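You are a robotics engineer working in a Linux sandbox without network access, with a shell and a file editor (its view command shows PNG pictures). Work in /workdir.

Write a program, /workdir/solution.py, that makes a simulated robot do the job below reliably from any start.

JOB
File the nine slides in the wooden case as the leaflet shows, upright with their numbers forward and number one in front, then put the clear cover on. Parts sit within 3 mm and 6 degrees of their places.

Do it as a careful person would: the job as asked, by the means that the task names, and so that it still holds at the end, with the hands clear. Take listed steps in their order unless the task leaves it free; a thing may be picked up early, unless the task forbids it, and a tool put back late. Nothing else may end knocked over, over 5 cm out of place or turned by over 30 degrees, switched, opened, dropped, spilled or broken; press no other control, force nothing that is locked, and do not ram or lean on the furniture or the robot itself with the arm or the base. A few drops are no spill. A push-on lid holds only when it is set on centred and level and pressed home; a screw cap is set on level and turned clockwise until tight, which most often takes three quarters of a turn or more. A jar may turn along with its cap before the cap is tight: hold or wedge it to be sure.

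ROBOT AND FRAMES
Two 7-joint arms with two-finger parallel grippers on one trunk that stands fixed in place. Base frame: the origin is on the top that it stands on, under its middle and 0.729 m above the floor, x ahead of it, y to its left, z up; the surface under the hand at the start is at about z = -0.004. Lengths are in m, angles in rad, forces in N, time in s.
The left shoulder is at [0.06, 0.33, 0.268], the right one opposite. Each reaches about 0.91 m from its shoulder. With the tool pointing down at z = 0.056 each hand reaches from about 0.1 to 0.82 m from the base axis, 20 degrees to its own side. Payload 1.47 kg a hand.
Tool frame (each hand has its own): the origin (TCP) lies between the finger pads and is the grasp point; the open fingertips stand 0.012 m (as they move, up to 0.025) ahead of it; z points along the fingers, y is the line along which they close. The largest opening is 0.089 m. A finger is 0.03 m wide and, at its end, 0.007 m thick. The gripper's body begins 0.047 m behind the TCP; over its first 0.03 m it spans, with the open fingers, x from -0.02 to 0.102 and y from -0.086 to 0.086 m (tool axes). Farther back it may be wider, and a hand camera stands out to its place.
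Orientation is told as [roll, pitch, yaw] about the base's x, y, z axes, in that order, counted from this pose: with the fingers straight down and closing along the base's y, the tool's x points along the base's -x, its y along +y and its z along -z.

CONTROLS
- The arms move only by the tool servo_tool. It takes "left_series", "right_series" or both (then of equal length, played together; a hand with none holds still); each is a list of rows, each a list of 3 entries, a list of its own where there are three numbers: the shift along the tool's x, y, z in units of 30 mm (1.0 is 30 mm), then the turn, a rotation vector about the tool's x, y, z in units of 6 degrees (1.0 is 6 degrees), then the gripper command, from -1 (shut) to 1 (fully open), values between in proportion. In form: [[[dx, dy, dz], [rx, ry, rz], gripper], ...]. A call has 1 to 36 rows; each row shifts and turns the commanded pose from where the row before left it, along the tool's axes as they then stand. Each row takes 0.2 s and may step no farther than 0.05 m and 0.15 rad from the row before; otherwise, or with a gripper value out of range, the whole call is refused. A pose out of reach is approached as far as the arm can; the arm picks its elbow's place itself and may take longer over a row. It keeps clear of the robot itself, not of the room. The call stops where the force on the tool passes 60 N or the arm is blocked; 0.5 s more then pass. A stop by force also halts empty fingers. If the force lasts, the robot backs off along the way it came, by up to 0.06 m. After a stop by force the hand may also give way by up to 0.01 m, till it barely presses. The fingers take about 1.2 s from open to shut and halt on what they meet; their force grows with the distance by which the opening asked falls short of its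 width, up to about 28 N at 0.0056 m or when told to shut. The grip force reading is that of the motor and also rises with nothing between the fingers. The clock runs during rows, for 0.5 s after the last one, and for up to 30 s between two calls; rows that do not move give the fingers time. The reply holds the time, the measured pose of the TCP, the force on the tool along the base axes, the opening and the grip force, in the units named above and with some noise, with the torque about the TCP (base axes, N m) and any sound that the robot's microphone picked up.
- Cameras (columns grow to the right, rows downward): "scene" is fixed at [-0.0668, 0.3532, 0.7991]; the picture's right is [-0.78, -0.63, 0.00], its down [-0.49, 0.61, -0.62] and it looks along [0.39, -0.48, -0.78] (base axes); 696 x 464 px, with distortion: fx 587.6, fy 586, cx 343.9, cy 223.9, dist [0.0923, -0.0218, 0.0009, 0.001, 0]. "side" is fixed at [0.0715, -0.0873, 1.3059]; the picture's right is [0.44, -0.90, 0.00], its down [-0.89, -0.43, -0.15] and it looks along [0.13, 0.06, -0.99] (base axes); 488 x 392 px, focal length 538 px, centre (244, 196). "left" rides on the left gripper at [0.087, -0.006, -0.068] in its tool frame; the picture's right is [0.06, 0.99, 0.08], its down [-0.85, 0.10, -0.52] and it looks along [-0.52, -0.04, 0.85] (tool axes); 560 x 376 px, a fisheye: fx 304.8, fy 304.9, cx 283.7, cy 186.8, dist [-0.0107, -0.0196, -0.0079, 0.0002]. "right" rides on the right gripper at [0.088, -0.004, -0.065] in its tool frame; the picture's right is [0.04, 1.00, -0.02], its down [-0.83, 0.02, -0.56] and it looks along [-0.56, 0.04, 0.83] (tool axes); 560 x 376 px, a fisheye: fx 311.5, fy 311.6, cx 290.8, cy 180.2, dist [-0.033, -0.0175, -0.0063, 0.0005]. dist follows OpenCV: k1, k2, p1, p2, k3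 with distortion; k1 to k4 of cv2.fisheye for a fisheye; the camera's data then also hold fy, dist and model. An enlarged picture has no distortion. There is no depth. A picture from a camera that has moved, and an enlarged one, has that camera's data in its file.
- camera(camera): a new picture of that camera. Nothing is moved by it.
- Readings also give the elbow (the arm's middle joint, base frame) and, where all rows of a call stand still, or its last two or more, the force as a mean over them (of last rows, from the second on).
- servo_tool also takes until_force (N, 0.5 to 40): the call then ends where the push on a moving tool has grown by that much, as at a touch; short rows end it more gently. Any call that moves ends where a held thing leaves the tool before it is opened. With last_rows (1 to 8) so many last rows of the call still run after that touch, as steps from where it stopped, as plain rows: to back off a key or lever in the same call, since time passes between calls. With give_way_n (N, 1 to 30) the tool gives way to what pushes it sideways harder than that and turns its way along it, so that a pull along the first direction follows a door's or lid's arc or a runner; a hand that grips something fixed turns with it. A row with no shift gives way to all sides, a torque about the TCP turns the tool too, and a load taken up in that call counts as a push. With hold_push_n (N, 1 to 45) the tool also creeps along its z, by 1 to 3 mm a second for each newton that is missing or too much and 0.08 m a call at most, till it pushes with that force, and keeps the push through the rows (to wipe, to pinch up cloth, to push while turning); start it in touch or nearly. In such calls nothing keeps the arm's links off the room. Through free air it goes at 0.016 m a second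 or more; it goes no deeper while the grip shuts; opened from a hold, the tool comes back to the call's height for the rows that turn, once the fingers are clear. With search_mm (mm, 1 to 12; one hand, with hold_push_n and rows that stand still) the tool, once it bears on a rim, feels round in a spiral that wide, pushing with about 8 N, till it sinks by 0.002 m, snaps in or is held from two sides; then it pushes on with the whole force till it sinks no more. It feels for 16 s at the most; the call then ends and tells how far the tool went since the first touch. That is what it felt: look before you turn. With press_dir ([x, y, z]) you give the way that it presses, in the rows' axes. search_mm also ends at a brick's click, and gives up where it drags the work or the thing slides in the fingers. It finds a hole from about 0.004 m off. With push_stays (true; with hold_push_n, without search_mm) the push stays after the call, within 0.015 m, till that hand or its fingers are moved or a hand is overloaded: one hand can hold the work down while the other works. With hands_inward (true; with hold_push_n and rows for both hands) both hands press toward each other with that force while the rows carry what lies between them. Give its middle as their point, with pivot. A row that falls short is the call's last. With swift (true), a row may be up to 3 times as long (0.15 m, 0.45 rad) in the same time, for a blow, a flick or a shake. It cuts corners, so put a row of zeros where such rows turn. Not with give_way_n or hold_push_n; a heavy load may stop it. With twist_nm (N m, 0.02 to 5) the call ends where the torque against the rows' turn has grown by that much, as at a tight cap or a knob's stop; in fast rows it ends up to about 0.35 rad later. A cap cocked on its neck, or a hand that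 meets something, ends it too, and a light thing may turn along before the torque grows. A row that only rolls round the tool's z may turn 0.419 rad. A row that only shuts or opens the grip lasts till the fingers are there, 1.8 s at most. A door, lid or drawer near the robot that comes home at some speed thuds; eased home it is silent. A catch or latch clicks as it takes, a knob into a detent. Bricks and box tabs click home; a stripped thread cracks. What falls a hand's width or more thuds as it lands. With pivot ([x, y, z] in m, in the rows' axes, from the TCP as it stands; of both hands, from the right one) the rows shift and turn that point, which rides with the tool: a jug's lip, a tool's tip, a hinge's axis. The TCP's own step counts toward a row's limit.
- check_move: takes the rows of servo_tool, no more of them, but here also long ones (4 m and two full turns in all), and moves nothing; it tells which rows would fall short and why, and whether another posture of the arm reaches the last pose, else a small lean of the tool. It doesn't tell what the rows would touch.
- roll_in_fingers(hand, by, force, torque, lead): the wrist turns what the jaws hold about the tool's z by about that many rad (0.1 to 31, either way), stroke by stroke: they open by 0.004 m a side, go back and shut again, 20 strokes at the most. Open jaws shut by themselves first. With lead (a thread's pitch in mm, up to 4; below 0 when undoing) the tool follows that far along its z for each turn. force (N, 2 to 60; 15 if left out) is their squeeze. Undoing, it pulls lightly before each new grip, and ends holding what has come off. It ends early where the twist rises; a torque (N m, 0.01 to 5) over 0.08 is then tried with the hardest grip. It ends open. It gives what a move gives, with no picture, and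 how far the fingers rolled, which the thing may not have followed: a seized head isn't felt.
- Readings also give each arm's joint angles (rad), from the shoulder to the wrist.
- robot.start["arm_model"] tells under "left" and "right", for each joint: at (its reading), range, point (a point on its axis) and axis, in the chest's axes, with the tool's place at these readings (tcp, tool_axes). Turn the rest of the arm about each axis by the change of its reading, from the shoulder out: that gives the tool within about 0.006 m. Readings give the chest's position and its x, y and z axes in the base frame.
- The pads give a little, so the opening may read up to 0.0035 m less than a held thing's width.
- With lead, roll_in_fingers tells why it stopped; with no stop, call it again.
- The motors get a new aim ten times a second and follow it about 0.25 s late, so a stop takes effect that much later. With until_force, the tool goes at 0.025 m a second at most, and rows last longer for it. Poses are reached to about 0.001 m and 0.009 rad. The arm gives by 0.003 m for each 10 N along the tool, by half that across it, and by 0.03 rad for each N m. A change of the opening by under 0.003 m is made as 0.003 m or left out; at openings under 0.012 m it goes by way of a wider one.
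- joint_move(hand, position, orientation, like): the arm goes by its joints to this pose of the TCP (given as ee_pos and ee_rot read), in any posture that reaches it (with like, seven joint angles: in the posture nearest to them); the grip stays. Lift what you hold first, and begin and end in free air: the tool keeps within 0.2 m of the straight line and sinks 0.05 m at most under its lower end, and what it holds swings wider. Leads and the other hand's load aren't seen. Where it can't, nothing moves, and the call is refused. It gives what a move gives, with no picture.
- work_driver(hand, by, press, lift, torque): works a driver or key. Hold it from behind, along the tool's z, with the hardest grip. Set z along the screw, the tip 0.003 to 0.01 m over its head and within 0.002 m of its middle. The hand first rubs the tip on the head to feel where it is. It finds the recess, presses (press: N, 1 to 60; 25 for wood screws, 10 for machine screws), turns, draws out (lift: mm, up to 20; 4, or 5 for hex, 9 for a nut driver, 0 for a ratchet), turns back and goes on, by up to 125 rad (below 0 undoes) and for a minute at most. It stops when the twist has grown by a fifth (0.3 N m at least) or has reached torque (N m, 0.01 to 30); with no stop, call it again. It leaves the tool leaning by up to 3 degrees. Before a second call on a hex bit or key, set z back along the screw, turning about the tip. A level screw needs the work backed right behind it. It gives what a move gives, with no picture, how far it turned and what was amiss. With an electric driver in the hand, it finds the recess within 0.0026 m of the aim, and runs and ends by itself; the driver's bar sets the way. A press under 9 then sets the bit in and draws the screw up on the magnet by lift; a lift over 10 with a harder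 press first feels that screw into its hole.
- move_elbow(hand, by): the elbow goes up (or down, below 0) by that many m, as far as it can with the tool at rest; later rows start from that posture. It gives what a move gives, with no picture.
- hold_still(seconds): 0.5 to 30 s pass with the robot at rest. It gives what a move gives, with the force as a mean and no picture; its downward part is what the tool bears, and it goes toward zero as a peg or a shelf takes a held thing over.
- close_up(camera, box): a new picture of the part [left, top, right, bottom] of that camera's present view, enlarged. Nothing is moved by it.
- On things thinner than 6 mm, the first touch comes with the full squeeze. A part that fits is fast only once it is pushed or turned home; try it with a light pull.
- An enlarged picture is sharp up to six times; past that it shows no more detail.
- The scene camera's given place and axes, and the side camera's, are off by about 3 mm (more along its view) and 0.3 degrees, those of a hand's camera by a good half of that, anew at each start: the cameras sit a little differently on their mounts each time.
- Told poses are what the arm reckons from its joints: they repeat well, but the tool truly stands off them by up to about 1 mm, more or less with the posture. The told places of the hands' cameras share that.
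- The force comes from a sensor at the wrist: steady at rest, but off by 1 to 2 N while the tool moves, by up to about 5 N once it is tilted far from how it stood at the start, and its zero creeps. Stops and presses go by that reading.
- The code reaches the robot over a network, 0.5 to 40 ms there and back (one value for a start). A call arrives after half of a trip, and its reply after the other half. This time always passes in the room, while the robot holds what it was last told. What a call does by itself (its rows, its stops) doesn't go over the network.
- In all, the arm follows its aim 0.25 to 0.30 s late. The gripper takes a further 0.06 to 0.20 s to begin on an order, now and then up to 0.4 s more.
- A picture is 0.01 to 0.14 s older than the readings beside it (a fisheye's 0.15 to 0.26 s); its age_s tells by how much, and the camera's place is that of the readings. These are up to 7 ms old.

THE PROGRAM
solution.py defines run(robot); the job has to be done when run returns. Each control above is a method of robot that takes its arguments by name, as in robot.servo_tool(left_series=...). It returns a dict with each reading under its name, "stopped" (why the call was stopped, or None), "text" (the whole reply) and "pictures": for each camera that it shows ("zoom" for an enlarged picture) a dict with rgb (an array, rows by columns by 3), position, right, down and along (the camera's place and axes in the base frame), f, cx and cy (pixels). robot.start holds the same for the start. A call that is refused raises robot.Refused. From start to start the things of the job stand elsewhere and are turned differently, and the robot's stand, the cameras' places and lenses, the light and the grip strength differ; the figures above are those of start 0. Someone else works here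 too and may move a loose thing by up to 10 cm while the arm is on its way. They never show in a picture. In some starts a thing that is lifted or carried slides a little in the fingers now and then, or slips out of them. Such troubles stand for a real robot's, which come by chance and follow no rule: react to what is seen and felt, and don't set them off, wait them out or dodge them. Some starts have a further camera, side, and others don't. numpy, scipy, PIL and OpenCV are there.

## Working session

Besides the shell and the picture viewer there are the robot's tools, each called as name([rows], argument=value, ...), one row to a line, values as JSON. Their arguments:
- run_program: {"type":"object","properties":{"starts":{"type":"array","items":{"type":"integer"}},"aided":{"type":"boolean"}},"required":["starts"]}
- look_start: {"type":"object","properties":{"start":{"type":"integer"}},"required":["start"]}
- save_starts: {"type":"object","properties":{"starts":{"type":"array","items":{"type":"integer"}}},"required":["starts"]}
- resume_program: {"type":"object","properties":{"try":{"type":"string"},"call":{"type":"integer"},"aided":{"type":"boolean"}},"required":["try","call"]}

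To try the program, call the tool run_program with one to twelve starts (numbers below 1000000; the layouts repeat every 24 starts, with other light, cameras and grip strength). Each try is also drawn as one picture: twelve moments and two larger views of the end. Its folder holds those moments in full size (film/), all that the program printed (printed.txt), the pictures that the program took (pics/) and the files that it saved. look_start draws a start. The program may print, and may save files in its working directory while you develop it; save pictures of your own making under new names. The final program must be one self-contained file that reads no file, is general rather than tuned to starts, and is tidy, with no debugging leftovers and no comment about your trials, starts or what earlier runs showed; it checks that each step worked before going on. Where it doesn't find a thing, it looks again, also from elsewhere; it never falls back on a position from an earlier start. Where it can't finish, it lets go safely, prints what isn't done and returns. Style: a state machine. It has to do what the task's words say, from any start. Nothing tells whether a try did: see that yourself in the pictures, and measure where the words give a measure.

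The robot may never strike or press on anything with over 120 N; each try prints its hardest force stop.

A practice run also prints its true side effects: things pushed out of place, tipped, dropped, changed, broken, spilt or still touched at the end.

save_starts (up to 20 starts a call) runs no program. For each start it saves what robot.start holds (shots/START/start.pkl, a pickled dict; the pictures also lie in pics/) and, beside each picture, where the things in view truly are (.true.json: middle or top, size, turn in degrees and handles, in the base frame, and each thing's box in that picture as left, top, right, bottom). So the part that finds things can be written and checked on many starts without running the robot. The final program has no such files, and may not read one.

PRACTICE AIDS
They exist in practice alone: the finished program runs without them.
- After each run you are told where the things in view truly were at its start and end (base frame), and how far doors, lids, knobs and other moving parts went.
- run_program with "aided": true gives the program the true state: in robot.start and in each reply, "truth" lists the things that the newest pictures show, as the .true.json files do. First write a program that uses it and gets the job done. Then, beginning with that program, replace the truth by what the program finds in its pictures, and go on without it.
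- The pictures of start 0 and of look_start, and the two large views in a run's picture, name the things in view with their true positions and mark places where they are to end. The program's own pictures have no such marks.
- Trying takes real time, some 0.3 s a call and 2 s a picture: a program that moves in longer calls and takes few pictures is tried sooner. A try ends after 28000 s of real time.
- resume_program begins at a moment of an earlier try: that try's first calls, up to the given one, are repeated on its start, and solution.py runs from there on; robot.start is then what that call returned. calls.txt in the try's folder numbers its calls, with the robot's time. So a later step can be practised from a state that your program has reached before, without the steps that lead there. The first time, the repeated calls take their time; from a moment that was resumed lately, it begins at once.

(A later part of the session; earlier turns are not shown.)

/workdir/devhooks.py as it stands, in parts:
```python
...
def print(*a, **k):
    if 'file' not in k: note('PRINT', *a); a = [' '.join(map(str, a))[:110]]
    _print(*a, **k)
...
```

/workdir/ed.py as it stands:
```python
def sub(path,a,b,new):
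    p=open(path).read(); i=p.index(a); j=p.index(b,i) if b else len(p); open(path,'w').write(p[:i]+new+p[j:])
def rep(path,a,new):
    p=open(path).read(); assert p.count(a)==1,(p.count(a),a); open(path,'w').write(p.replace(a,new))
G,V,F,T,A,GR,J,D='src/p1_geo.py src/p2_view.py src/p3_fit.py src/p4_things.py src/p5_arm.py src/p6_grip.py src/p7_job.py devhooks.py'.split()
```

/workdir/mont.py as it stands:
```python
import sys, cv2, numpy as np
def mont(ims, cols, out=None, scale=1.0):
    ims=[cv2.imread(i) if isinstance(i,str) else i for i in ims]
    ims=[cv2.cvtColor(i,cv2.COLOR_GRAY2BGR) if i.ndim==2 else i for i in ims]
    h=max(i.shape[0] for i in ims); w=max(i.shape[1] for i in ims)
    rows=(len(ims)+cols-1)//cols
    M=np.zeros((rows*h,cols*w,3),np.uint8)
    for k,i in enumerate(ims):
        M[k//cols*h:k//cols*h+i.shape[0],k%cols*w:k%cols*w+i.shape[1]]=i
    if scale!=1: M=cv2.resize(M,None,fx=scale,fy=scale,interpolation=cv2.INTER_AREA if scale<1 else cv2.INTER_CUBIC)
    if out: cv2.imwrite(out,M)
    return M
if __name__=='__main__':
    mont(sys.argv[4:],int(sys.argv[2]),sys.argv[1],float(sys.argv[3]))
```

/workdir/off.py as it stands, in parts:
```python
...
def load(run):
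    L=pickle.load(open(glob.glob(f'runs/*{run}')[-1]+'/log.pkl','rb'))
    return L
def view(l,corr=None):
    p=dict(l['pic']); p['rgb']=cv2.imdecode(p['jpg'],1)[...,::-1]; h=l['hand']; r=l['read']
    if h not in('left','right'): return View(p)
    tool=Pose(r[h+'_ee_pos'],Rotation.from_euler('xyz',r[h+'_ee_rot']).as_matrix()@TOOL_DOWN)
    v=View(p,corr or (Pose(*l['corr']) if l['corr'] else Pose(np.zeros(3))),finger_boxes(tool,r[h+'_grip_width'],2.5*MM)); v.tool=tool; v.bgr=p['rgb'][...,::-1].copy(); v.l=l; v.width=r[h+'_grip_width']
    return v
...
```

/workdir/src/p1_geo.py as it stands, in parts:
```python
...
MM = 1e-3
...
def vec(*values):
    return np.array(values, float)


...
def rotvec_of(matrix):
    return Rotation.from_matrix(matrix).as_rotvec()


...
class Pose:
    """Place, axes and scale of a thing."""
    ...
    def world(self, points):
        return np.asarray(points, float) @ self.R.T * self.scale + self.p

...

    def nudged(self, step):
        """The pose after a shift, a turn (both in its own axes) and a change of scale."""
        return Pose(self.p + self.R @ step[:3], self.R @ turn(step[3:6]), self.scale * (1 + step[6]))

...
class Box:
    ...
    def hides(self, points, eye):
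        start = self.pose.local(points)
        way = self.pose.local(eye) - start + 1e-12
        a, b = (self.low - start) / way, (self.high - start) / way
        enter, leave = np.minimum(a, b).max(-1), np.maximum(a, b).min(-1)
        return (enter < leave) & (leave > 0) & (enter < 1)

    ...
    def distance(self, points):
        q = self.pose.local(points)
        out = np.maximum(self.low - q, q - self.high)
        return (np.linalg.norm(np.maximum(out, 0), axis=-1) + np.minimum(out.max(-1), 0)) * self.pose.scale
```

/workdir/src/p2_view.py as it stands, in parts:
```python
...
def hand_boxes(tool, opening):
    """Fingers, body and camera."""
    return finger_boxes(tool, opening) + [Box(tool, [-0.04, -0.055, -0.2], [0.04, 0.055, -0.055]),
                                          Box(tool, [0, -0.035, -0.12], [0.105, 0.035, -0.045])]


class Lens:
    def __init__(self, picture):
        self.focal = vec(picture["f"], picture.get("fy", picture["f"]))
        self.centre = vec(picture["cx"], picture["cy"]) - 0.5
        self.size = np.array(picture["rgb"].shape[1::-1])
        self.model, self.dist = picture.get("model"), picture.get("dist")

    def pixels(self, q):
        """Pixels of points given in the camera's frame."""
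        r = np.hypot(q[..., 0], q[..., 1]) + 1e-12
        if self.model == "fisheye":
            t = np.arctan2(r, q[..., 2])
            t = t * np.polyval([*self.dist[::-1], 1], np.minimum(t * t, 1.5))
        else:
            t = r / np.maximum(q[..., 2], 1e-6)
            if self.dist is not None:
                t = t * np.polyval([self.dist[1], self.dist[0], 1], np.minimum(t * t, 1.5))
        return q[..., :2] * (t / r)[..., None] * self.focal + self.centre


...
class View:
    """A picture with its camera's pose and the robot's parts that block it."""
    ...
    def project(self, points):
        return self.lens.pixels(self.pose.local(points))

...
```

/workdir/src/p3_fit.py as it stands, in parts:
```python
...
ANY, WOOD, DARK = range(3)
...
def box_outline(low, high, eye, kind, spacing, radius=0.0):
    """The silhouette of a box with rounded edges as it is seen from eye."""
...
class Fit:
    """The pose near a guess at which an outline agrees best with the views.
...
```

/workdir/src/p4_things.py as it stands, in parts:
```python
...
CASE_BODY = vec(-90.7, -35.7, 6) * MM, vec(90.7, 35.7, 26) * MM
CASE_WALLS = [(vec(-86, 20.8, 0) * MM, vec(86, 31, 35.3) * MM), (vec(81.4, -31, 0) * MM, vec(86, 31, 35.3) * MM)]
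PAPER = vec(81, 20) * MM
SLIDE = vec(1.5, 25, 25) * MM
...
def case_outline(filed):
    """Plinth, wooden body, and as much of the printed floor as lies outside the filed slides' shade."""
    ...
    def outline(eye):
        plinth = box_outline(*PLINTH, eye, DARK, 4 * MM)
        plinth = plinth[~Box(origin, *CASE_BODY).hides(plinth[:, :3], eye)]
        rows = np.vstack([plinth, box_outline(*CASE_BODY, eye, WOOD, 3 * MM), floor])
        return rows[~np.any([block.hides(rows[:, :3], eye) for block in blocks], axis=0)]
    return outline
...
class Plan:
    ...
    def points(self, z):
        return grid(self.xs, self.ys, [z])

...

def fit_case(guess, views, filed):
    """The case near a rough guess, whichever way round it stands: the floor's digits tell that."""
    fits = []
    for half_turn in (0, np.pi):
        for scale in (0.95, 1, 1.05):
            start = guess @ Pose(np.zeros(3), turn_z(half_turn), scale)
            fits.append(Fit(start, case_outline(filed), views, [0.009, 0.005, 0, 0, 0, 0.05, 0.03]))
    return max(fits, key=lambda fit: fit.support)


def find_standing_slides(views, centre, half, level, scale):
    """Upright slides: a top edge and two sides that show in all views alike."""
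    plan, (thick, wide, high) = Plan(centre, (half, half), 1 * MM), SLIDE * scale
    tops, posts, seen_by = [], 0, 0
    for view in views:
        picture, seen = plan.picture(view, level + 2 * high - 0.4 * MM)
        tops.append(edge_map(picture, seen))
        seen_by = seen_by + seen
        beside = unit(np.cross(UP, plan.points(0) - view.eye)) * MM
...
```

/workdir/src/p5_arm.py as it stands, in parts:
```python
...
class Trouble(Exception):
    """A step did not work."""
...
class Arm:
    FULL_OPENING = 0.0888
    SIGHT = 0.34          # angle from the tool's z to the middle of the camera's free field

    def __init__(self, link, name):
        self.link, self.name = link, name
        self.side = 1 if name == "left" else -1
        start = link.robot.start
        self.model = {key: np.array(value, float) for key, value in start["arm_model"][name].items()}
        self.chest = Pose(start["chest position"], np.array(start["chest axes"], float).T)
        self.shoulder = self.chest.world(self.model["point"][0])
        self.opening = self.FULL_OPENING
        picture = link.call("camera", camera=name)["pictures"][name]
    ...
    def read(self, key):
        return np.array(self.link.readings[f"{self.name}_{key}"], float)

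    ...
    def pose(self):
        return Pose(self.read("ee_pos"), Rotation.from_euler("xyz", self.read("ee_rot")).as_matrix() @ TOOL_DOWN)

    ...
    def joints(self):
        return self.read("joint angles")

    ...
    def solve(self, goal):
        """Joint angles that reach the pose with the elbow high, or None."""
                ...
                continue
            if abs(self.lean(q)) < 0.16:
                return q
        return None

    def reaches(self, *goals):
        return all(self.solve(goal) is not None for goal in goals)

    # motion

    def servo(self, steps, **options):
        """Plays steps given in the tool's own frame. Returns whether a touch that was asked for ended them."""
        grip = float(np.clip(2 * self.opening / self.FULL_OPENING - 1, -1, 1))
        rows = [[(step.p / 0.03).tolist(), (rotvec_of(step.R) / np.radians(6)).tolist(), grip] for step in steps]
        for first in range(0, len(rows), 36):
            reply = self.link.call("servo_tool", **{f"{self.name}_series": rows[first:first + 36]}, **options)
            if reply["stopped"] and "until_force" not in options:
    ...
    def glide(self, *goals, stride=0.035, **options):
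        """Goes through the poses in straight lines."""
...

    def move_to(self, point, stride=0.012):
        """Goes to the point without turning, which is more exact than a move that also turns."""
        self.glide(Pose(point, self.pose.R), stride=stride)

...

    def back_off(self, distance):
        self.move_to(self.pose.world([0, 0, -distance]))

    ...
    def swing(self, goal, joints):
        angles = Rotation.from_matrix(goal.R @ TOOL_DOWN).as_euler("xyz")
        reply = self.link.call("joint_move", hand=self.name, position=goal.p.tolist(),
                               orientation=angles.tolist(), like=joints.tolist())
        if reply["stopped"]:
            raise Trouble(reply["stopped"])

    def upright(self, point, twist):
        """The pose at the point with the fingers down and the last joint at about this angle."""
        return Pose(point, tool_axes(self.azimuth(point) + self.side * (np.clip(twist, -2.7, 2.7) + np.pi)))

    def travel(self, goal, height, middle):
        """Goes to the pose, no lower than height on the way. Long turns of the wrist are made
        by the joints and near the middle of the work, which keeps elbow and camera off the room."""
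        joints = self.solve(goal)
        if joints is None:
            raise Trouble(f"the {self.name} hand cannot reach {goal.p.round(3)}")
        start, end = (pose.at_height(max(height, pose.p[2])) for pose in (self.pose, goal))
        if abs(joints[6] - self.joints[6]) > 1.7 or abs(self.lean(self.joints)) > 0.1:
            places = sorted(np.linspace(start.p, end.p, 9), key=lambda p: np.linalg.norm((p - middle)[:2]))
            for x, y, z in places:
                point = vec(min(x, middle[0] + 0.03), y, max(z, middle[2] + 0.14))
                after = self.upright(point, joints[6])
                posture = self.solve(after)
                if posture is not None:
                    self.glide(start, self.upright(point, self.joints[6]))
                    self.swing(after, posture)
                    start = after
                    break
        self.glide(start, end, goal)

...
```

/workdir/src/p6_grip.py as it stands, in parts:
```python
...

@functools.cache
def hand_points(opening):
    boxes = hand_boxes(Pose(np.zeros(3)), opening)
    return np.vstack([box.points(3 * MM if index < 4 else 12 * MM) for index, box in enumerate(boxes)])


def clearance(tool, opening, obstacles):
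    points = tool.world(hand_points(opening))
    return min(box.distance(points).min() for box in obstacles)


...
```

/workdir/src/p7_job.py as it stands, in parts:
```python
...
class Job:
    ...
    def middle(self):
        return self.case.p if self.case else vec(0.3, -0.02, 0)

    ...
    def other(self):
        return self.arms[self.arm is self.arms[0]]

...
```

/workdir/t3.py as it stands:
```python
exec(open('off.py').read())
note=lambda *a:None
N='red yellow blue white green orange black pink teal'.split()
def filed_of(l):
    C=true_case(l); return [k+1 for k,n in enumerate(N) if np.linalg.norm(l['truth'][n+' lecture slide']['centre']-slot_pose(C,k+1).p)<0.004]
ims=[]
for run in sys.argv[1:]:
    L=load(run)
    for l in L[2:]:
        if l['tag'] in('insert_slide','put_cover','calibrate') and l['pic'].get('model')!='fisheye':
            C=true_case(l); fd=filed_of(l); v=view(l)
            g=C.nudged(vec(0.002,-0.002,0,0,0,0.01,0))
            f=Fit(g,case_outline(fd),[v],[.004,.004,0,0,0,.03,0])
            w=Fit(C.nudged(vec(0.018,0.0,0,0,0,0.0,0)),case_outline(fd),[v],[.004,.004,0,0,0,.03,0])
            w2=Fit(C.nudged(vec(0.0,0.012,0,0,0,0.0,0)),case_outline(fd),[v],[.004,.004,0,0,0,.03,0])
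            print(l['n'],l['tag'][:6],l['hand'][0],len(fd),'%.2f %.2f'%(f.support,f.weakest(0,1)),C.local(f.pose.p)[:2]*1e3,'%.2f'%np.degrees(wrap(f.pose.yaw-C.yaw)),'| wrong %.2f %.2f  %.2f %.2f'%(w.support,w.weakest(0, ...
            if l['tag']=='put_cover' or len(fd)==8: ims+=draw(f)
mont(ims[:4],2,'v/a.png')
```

resume_program(try="013_start2", call=153)

```text
start 2: the program ran to its end; ended at 212 s after 27 calls; force stops 0; side effects: none; picture: runs/014_start2/film.png
truly, at the start (base frame, m): wooden slide case middle [0.283, -0.081, 0.019], turned -97.0 degrees; red lecture slide middle [0.235, 0.018, 0.026], turned -100.0 degrees; yellow lecture slide middle [0.289, 0.009, 0.026], turned 83.0 degrees; blue lecture slide middle [0.231, 0.099, 0.026], turned 83.0 degrees; white lecture slide middle [0.343, 0.003, 0.026], turned 90.0 degrees; green lecture slide middle [0.204, -0.308, 0.026], turned -90.0 degrees; orange lecture slide middle [0.352, 0.09, 0.026], turned 81.0 degrees; black lecture slide middle [0.252, -0.312, 0.026], turned 83.0 degrees; pink lecture slide middle [0.334, -0.319, 0.026], turned -85.0 degrees; teal lecture slide middle [0.315, 0.085, 0.026], turned -91.0 degrees; clear slide cover middle [0.264, -0.212, 0.028], turned -96.0 degrees; lecture slide leaflet middle [0.522, -0.17, 0.128], turned -93.0 degrees; blue folder middle [0.517, -0.542, 0.247], turned -95.0 degrees; stack of papers middle [0.517, -0.539, 0.234], turned -96.0 degrees; black folder middle [0.519, -0.537, 0.22], turned -96.0 degrees; stack of papers middle [0.517, -0.539, 0.207], turned -98.0 degrees
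truly, at the end (base frame, m): wooden slide case middle [0.283, -0.081, 0.019], turned -97.0 degrees; red lecture slide middle [0.235, 0.018, 0.026], turned -100.0 degrees; yellow lecture slide middle [0.289, 0.009, 0.026], turned 83.0 degrees; blue lecture slide middle [0.231, 0.099, 0.026], turned 83.0 degrees; white lecture slide middle [0.343, 0.003, 0.026], turned 90.0 degrees; green lecture slide middle [0.204, -0.308, 0.026], turned -90.0 degrees; orange lecture slide middle [0.352, 0.09, 0.026], turned 81.0 degrees; black lecture slide middle [0.252, -0.312, 0.026], turned 83.0 degrees; pink lecture slide middle [0.334, -0.319, 0.026], turned -85.0 degrees; teal lecture slide middle [0.317, 0.084, 0.026], turned -91.0 degrees; clear slide cover middle [0.264, -0.212, 0.028], turned -96.0 degrees; slide sorting board middle [0.275, -0.117, 0.004], turned -97.0 degrees; in tray middle [0.221, -0.531, 0.019], turned -97.0 degrees; blue folder middle [0.517, -0.542, 0.247], turned -95.0 degrees; stack of papers middle [0.517, -0.539, 0.234], turned -96.0 degrees; black folder middle [0.519, -0.537, 0.22], turned -96.0 degrees
truly, parts that move: radio aerial tip slides from 0 (shut) to 170 (open) mm: 0 at the start, 0 to 0 on the way, 0 at the end; radio aerial turns from 0 (shut) to 115 (open) degrees: -0 at the start, -0 to -0 on the way, -0 at the end; radio tuning dial turns from 0 (shut) to 280 (open) degrees: 35 at the start, 35 to 35 on the way, 35 at the end; disc player play key slides from 0 (shut) to 2 (open) mm: -0 at the start, -0 to -0 on the way, -0 at the end
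1 -2.3 [[('the arm would meet the other arm', '0.05')], [("the arm would meet the robot's body", '0.053')]]
1 -1.9 [[("the arm would meet the robot's body", '0.067')], [("the arm would meet the robot's body", '0.073')]]
1 -1.57 [[("the arm would meet the robot's body", '0.088')], [("the arm would meet the robot's body", '0.089')]]
1 -1.2 [[("the arm would meet the robot's body", '0.086')], [("the arm would meet the robot's body", '0.088')]]
-0.1 -2.3 [[('the arm would meet the other arm', '0.049')], [("the arm would meet the robot's body", '0.053')]]
-0.1 -1.9 [[("the arm would meet the robot's body", '0.056')], [("the arm would meet the robot's body", '0.061')]]
-0.1 -1.57 [[("the arm would meet the robot's body", '0.071')], [("the arm would meet the robot's body", '0.071')]]
-0.1 -1.2 [[("the arm would meet the robot's body", '0.07')], [('the arm would meet the other arm', '0.07')]]
-0.7 -2.3 [[('the arm would meet the other arm', '0.049')], [("the arm would meet the robot's body", '0.053')]]
-0.7 -1.9 [[("the arm would meet the robot's body", '0.05')], [("the arm would meet the robot's body", '0.058')]]
-0.7 -1.57 [[("the arm would meet the robot's body", '0.06')], [("the arm would meet the robot's body", '0.066')]]
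-0.7 -1.2 [[('the arm would meet the other arm', '0.059')], [('the arm would meet the other arm', '0.069')]]
```

```bash
cd /workdir && ls shots/16 shots/16/pics && python3 - <<'E'
exec(open('off.py').read())
ims=[]
for s in (16,4,2):
    st=pickle.load(open(f'shots/{s}/start.pkl','rb'))
    for cam in ('scene','side'):
        if cam not in st['pictures']: continue
        v=View(st['pictures'][cam]); im=st['pictures'][cam]['rgb'][...,::-1].copy()
        for c in ((0,0),(0.06,-0.33),(0.06,0.33)):
            for z in (0,0.1):
                P=np.array([[c[0]+0.08*np.cos(a),c[1]+0.08*np.sin(a),z] for a in np.linspace(0,6.28,40)])
                cv2.polylines(im,[v.project(P).astype(np.int32)],True,(0,0,255),1)
        ims.append(im)
mont(ims[:4],2,'v/a.png')
E
```

```text
shots/16:
pics
start.pkl

shots/16/pics:
000_left.json
000_left.png
000_left.true.json
000_right.json
000_right.png
000_right.true.json
000_scene.json
000_scene.png
000_scene.true.json
000_side.json
000_side.png
000_side.true.json
```

View /workdir/v/a.png

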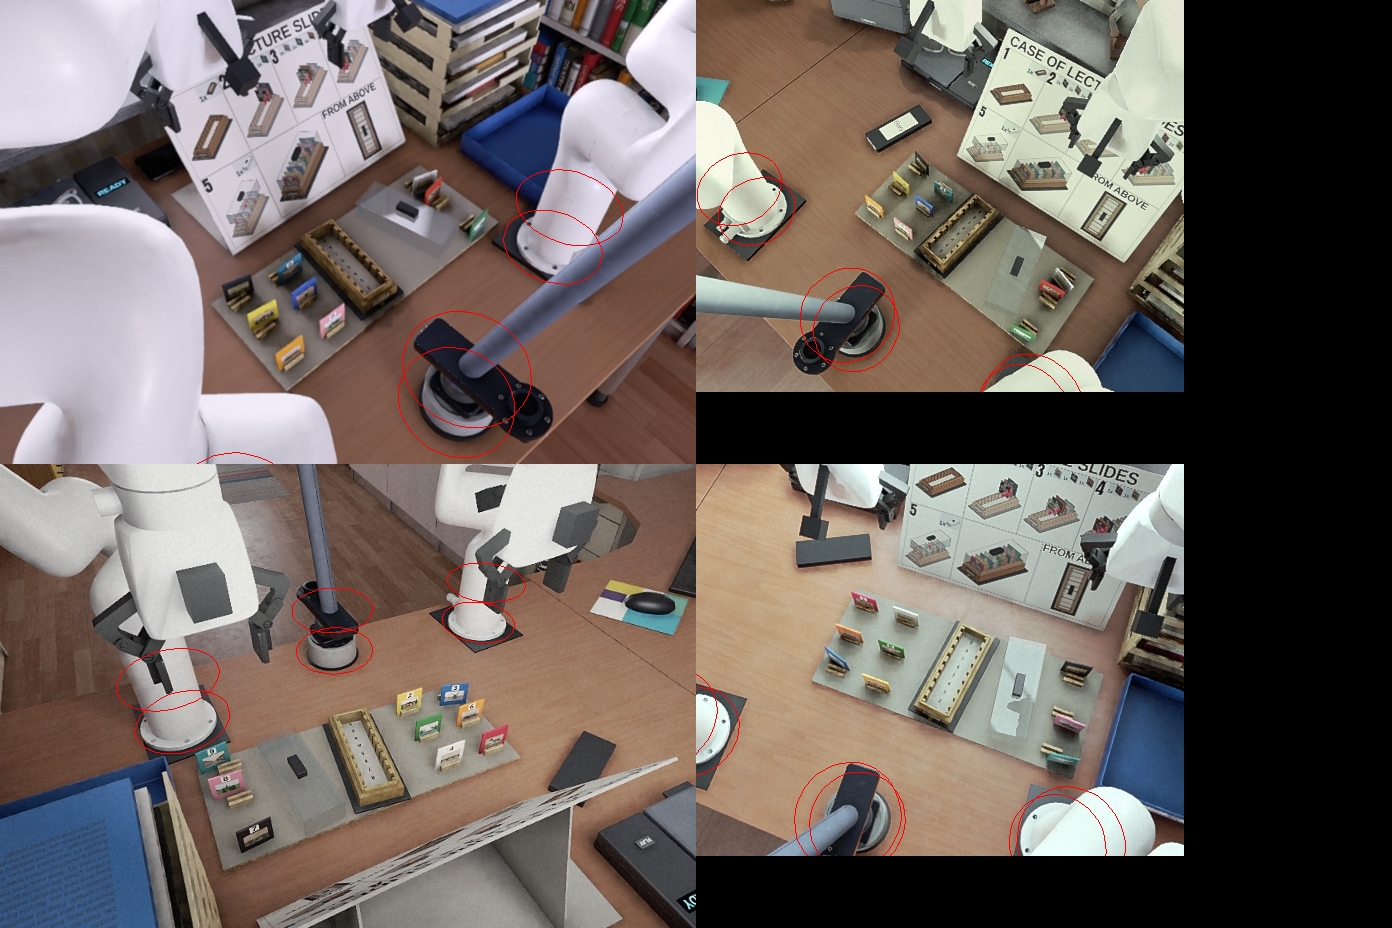

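```bash
cd /workdir && python3 - <<'E'
exec(open('off.py').read())
L=load('013_start1'); ims=[]
print([(l['n'],l['tag']) for l in L if l['n']>455])
for l in L:
    if l['n'] in (481,): ims.append(view(l).bgr)
for l in L:
    if l['tag']=='take_cover' and len(ims)<4: ims.append(view(l).bgr)
ims+= [view(l).bgr for l in L if l['n'] in (48,)]+[view(l).bgr for l in L if l['tag']=='survey' and l['hand']=='right'][:1]
mont(ims,3,'v/a.png')
E
```

```text
[(461, 'check_slide'), (466, 'take_cover'), (469, 'take_cover'), (472, 'take_cover'), (481, 'put_cover'), (484, 'find_case'), (485, 'find_case'), (486, 'find_case'), (487, 'find_case'), (493, 'survey'), (498, 'survey'), (503, 'survey'), (506, 'take_cover'), (509, 'take_cover'), (512, 'take_cover'), (521, 'put_cover'), (524, 'find_case'), (525, 'find_case'), (526, 'find_case'), (527, 'find_case'), (530, 'find_case'), (531, 'find_case'), (532, 'find_case'), (533, 'find_case'), (536, 'find_case'), (537, 'find_case'), (538, 'find_case'), (539, 'find_case'), (543, 'put_cover'), (546, 'find_case'), (547, 'find_case'), (548, 'find_case'), (549, 'find_case'), (552, 'find_case'), (553, 'find_case'), (554, 'find_case'), (555, 'find_case'), (558, 'find_case'), (559, 'find_case'), (560, 'find_case'), (561, 'find_case'), (570, 'survey'), (575, 'survey'), (580, 'survey'), (583, 'survey'), (588, 'survey'), (593, 'survey'), (598, 'survey'), (603, 'survey'), (608, 'survey'), (613, 'survey'), (618, 'survey'), (623, 'survey'), (626, 'survey'), (631, 'survey'), (636, 'survey'), (641, 'survey'), (646, 'survey'), (651, 'survey'), (656, 'survey'), (661, 'survey'), (666, 'survey'), (671, 'survey'), (676, 'survey'), (681, 'survey'), (686, 'survey'), (691, 'survey'), (696, 'survey'), (701, 'survey'), (706, 'survey'), (711, 'survey')]
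```

View /workdir/v/a.png

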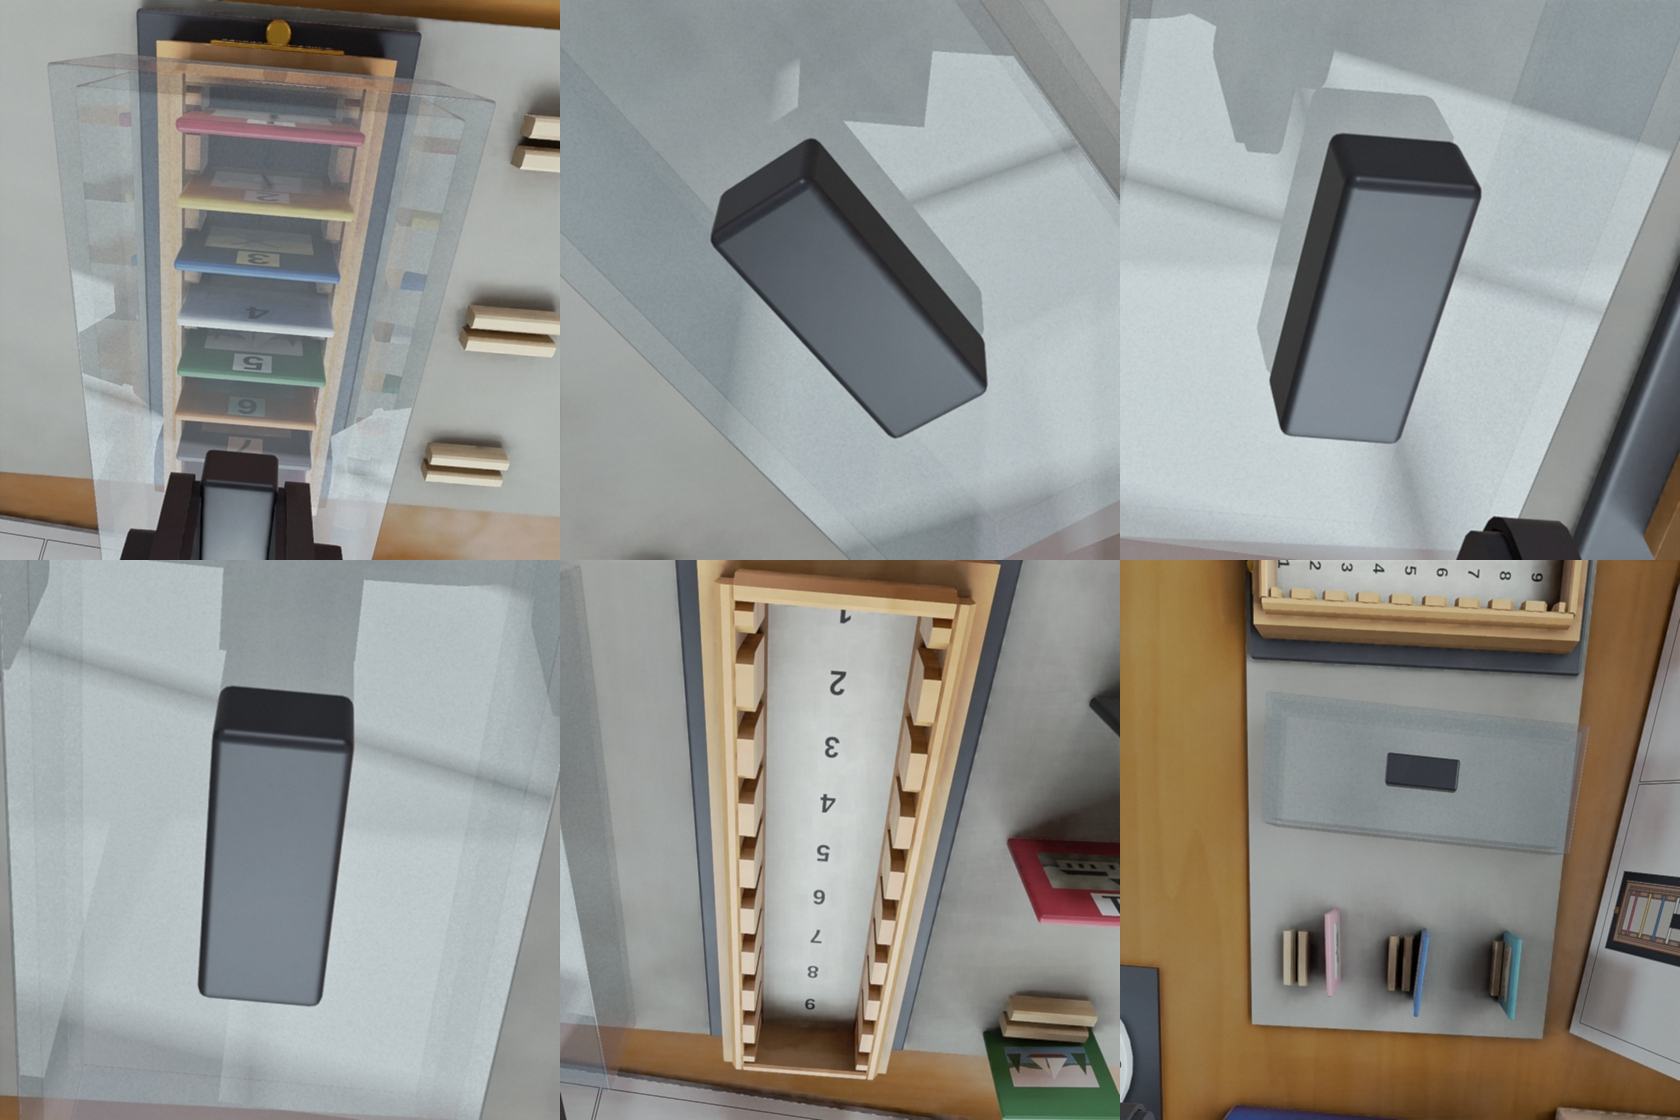

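```bash
cd /workdir && python3 - <<'E'
from ed import *
rep(T,"PAPER = vec(81, 20) * MM","NAME_PLATE = vec(-92, -21, 12) * MM, vec(-90, 21, 24) * MM\nPAPER = vec(81, 20) * MM")
rep(T,"""        rows = np.vstack([plinth, box_outline(*CASE_BODY, eye, WOOD, 3 * MM), floor])
""","""        body = box_outline(*CASE_BODY, eye, WOOD, 3 * MM)
        body = body[~Box(origin, *NAME_PLATE).hides(2 * body[:, :3] - eye, eye)]
        rows = np.vstack([plinth, body, floor])
""")
E
python3 t3.py 013_start1 | tail -7
```

```text
368 insert r 6 0.77 0.63 [-0.05 -0.09] -0.32 | wrong 0.53 0.25  0.12 0.07
398 insert l 7 0.79 0.64 [ 0.2  -0.51] -0.26 | wrong 0.55 0.24  0.14 0.08
426 insert l 8 0.77 0.51 [-0.15 -0.4 ] -0.25 | wrong 0.56 0.25  0.18 0.11
452 insert l 8 0.75 0.50 [ 0.   -0.52] -0.27 | wrong 0.58 0.32  0.18 0.13
481 put_co r 9 0.63 0.44 [-0.8 -0.1] -0.26 | wrong 0.53 0.27  0.16 0.13
521 put_co r 9 0.63 0.45 [-0.71 -0.13] -0.29 | wrong 0.54 0.33  0.16 0.13
543 put_co r 9 0.60 0.44 [-0.55 -0.45] -0.26 | wrong 0.52 0.37  0.17 0.13
```

```bash
cd /workdir && python3 - <<'E'
from ed import *
rep(T,"NAME_PLATE = vec(-92, -21, 12) * MM, vec(-90, 21, 24) * MM","NAME_PLATE = vec(-92, -21, 5) * MM, vec(-90, 21, 27) * MM")
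rep(T,"body = body[~Box(origin, *NAME_PLATE).hides(2 * body[:, :3] - eye, eye)]","body = body[Box(origin, *NAME_PLATE).distance(body[:, :3]) > 0]")
sub(T,"def fit_case(guess","def find_standing_slides",'''def fit_case(guesses, view, filed):
    """The best fit of the case near any of these rough guesses."""
    fits = [Fit(guess @ Pose(np.zeros(3), scale=scale), case_outline(filed), [view], [0.009, 0.005, 0, 0, 0, 0.05, 0.03])
            for guess in guesses for scale in (0.95, 1, 1.05)]
    return max(fits, key=lambda fit: fit.support)


''')
# hand_points moves next to hand_boxes
sub(GR,"@functools.cache\ndef hand_points","def clearance","")
rep(V,"class Lens:",'''@functools.cache
def hand_points(opening):
    boxes = hand_boxes(Pose(np.zeros(3)), opening)
    return np.vstack([box.points(3 * MM if index < 4 else 12 * MM) for index, box in enumerate(boxes)])


class Lens:''')
rep(A,"""    SIGHT = 0.34          # angle from the tool's z to the middle of the camera's free field
""","""    SIGHT = 0.34          # angle from the tool's z to the middle of the camera's free field
    POST_RADIUS = 0.08    # room that the hand leaves round the arms' bases and the mast between them
""")
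sub(A,"    def reaches(self","    # motion",'''    def post_distance(self, points):
        posts = self.shoulder[:2] * [[1, 1], [1, -1], [0, 0]]
        low = points[points[:, 2] < self.shoulder[2]]
        return np.linalg.norm(low[:, None, :2] - posts, axis=-1).min(initial=1) - self.POST_RADIUS

    def reaches(self, *goals, opening=FULL_OPENING):
        return all(self.post_distance(goal.world(hand_points(opening))) > 0 and self.solve(goal) is not None
                   for goal in goals)

''')
sub(A,"    def move_to(self","    def back_off",'''    def arrive(self, goal, stride=0.035):
        """Goes to the pose and makes sure that it got there."""
        for _ in range(3):
            self.glide(goal, stride=stride)
            if self.pose.near(goal, 3 * MM, 0.025):
                return
        raise Trouble(f"the {self.name} hand fell short of {goal.p.round(3)}")

    def move_to(self, point, stride=0.012):
        """Goes to the point without turning, which is more exact than a move that also turns."""
        self.glide(Pose(point, self.pose.R), stride=stride)

    def feel_to(self, point, force=5, stride=0.004):
        """Goes toward the point until it touches. Returns how far short of the point it ends."""
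        if self.glide(Pose(point, self.pose.R), stride=stride, until_force=force):
            self.glide(Pose(point, self.pose.R), stride=0.002, until_force=force)
        return np.linalg.norm(point - self.pose.p)

''')
sub(A,"            places = sorted(np.linspace","        self.glide(start, end, goal)",'''            places = sorted(np.linspace(start.p, end.p, 9), key=lambda p: np.linalg.norm((p - middle)[:2]))
            for x, y, z in (*places, middle):
                point = vec(min(x, middle[0] + 0.03), y, max(z, middle[2] + 0.14))
                after = self.upright(point, joints[6])
                posture = self.solve(after)
                if posture is not None and self.post_distance(point[None]) > 0.13:
                    self.glide(start, self.upright(point, self.joints[6]))
                    self.swing(after, posture)
                    start = after
                    break
''')
rep(G,"    def nudged(self",'''    def near(self, other, distance, angle=np.inf):
        return np.linalg.norm(self.p - other.p) < distance and np.linalg.norm(rotvec_of(self.R.T @ other.R)) < angle

    def nudged(self''')
E
grep -n "stopped" runs/013_start1/notes.txt | cut -c1-260 | head -20; grep -n "^\[[0-9]*\] in \|held" runs/013_start1/notes.txt | cut -c1-160
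```

```text
84:[172]    stopped: servo_tool stopped in row 3 (left hand): the held thing left the tool; the commanded pose is now the measured one
85:[172] PRINT take_slide: stopped in row 3 (left hand): the held thing left the tool; the commanded pose is now the measured one
134:[244]    stopped: servo_tool stopped in row 10 (right hand): the force on the tool changed by as much as was asked; the commanded pose now lies on the row's line, as far along as the tool got
243:[488]    stopped: servo_tool stopped in row 6 (right hand): the held thing left the tool; the commanded pose is now the measured one
245:[488] PRINT find_case: stopped in row 6 (right hand): the held thing left the tool; the commanded pose is now the measured one
285:[563]    stopped: servo_tool stopped in row 7 (right hand): the held thing left the tool; the commanded pose is now the measured one
286:[563] PRINT put_cover: stopped in row 7 (right hand): the held thing left the tool; the commanded pose is now the measured one
51:[107] held hover w 0.0032 teal(0.1 0.4 0.8 | -0.3)
52:[110] in [-0.01 -0.28 -1.46] [-2.4 -0.5  0.3] 2.0
64:[137] held hover w 0.0032 pink(-0.4 0.3 1.3 | -0.2)
65:[140] in [  0.2    0.46 -13.78] [-0.4 -0.6  0.3] 13.0
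84:[172]    stopped: servo_tool stopped in row 3 (left hand): the held thing left the tool; the commanded pose is now the measured one
85:[172] PRINT take_slide: stopped in row 3 (left hand): the held thing left the tool; the commanded pose is now the measured one
133:[241] held hover w 0.0479 black(-1.0 -0.2 5.9 | -0.4)
135:[245] in [-0.29  0.37 -4.2 ] [-1.1 -1.9  4.5] 2.0
147:[274] held hover w 0.0032 orange(0.2 0.4 -0.2 | -0.3)
148:[277] in [  0.32   0.42 -13.48] [-0.4 -0.2  0.5] 13.0
160:[304] held hover w 0.0032 green(0.4 -0.3 0.5 | -0.0)
161:[307] in [  0.33   0.21 -13.03] [-0.6 -0.2 -0.3] 13.0
173:[336] held hover w 0.0032 white(0.2 0.3 0.8 | -0.4)
174:[339] in [ -0.24   0.45 -14.52] [-0.9  1.9 -0.1] 14.0
186:[368] held hover w 0.0032 blue(0.2 0.4 0.5 | -0.2)
187:[371] in [ -0.51   0.38 -12.54] [-0.3 -1.  -0.4] 13.0
199:[398] held hover w 0.0032 yellow(0.4 0.3 6.4 | -0.3)
200:[401] in [ -0.11  -0.2  -12.74] [ 0.  -0.3 -0.2] 13.0
226:[452] held hover w 0.0032 red(0.4 -0.6 0.3 | -0.4)
227:[455] in [  0.25  -0.13 -12.2 ] [-0.8 -0.3 -0.2] 13.0
237:[479] held hover w 0.0151 err(0.4 -0.0 0.2 | -0.3) tilt 0.3/1
243:[488]    stopped: servo_tool stopped in row 6 (right hand): the held thing left the tool; the commanded pose is now the measured one
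245:[488] PRINT find_case: stopped in row 6 (right hand): the held thing left the tool; the commanded pose is now the measured one
255:[519] held hover w 0.0151 err(-0.4 0.1 1.1 | -0.3) tilt 0.3/0
270:[541] held hover w 0.0151 err(0.3 0.7 -0.0 | -0.1) tilt 0.3/0
285:[563]    stopped: servo_tool stopped in row 7 (right hand): the held thing left the tool; the commanded pose is now the measured one
286:[563] PRINT put_cover: stopped in row 7 (right hand): the held thing left the tool; the commanded pose is now the measured one
```

```bash
cd /workdir && sed -n 200,246p runs/013_start1/notes.txt | cut -c1-190
```

```text
[401] in [ -0.11  -0.2  -12.74] [ 0.  -0.3 -0.2] 13.0
[403] == check_slide  t=547 left
[407] check 0.782 0.686 [-0.18  0.27 -0.13] yellow(0.0 -0.9 0.7 | -0.4)
[407] label 2 [0.92 0.69]
[407] == take_slide  t=550 left
[407] plan left 0.754 room 32.861 w 0.003 [ 0.    0.   30.63] lean 0.003 yaw 1.641
[407] plan left 0.234 room 39.738 w 0.003 [ 0.    0.   37.63] lean 0.003 yaw 1.641
[416] fit [0.86, 0.8, 0.8] 0.771 seen 1.0 red(0.8 0.5 0.5 | -0.0)
[420] at grip [-0.67  0.13  0.33] [ 2.9  -0.4  -2.42] 0.0
[421] shut 0.003
[423] == insert_slide  t=570 left
[426] case 0.641 0.42 [-0.32  0.11  0.  ] err(0.0 -0.4 0.3 | -0.2) s 0.9661/0.9646
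[426] == find_case  t=573 left
[432] found 0.436 0.202 err(4.6 -0.1 0.3 | 179.7) s 0.9679/0.9646
[433] found 0.464 0.009 err(215.7 343.9 0.3 | -74.0) s 0.9089/0.9646
[434] found 0.057 0.026 err(155.9 298.2 0.3 | 105.9) s 0.9246/0.9646
[438] found 0.607 0.071 err(128.8 -456.7 0.3 | 87.3) s 1.0088/0.9646
[439] found 0.118 0.051 err(26.9 -82.7 0.3 | 179.7) s 0.9869/0.9646
[440] found 0.058 0.015 err(155.0 57.5 0.3 | 70.6) s 0.9368/0.9646
[444] found 0.356 0.005 err(214.6 349.4 0.3 | -74.0) s 0.9544/0.9646
[445] found 0.158 0.001 err(-135.3 126.3 0.3 | -90.3) s 0.9292/0.9646
[446] found 0.308 0.075 err(-126.5 -214.1 0.3 | 89.7) s 0.9594/0.9646
[446] PRINT find_case: the case is not to be seen
[446] == recover  t=591 left
[447] == insert_slide  t=593 left
[452] case 0.649 0.426 [-0.13  0.03  0.  ] err(0.2 -0.5 0.3 | -0.2) s 0.9661/0.9646
[452] held hover w 0.0032 red(0.4 -0.6 0.3 | -0.4)
[455] in [  0.25  -0.13 -12.2 ] [-0.8 -0.3 -0.2] 13.0
[457] == check_slide  t=607 left
[461] check 0.963 0.922 [-0.31  0.33 -1.56] red(0.4 -0.3 -0.7 | -0.4) tilt 2/2
[461] label 1 [0.95 0.57]
[461] == take_cover  t=610 left
[461] plan right -0.001 room 36.944 w 0.015 [ 0.    0.   68.03] lean 0.0 yaw -0.017
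[472] fit [0.96, 0.96, 0.97] 0.942 seen 1.0 err(-0.2 0.2 1.0 | -0.1) tilt 0.6/0
[476] at grip [ 0.07 -1.5   0.  ] [-4.49  1.7  -0.11] 0.0
[477] shut 0.015
[478] == put_cover  t=634 right
[479] held hover w 0.0151 err(0.4 -0.0 0.2 | -0.3) tilt 0.3/1
[481] case 0.456 0.171 [-0.81  0.36  0.  ] err(-0.6 -0.1 0.7 | -0.3) s 0.9661/0.9646
[481] == find_case  t=637 right
[485] found 0.008 0.004 err(149.5 318.5 0.7 | 102.8) s 0.9163/0.9646
[486] found 0.136 0.007 err(213.8 343.2 0.7 | -75.0) s 0.9074/0.9646
[487] found 0.352 0.036 err(129.6 -374.4 0.7 | 87.1) s 1.0295/0.9646
[488]    stopped: servo_tool stopped in row 6 (right hand): the held thing left the tool; the commanded pose is now the measured one
[488]    text: heard: thud
[488] PRINT find_case: stopped in row 6 (right hand): the held thing left the tool; the commanded pose is now the measured one
[488] == recover  t=643 right
```

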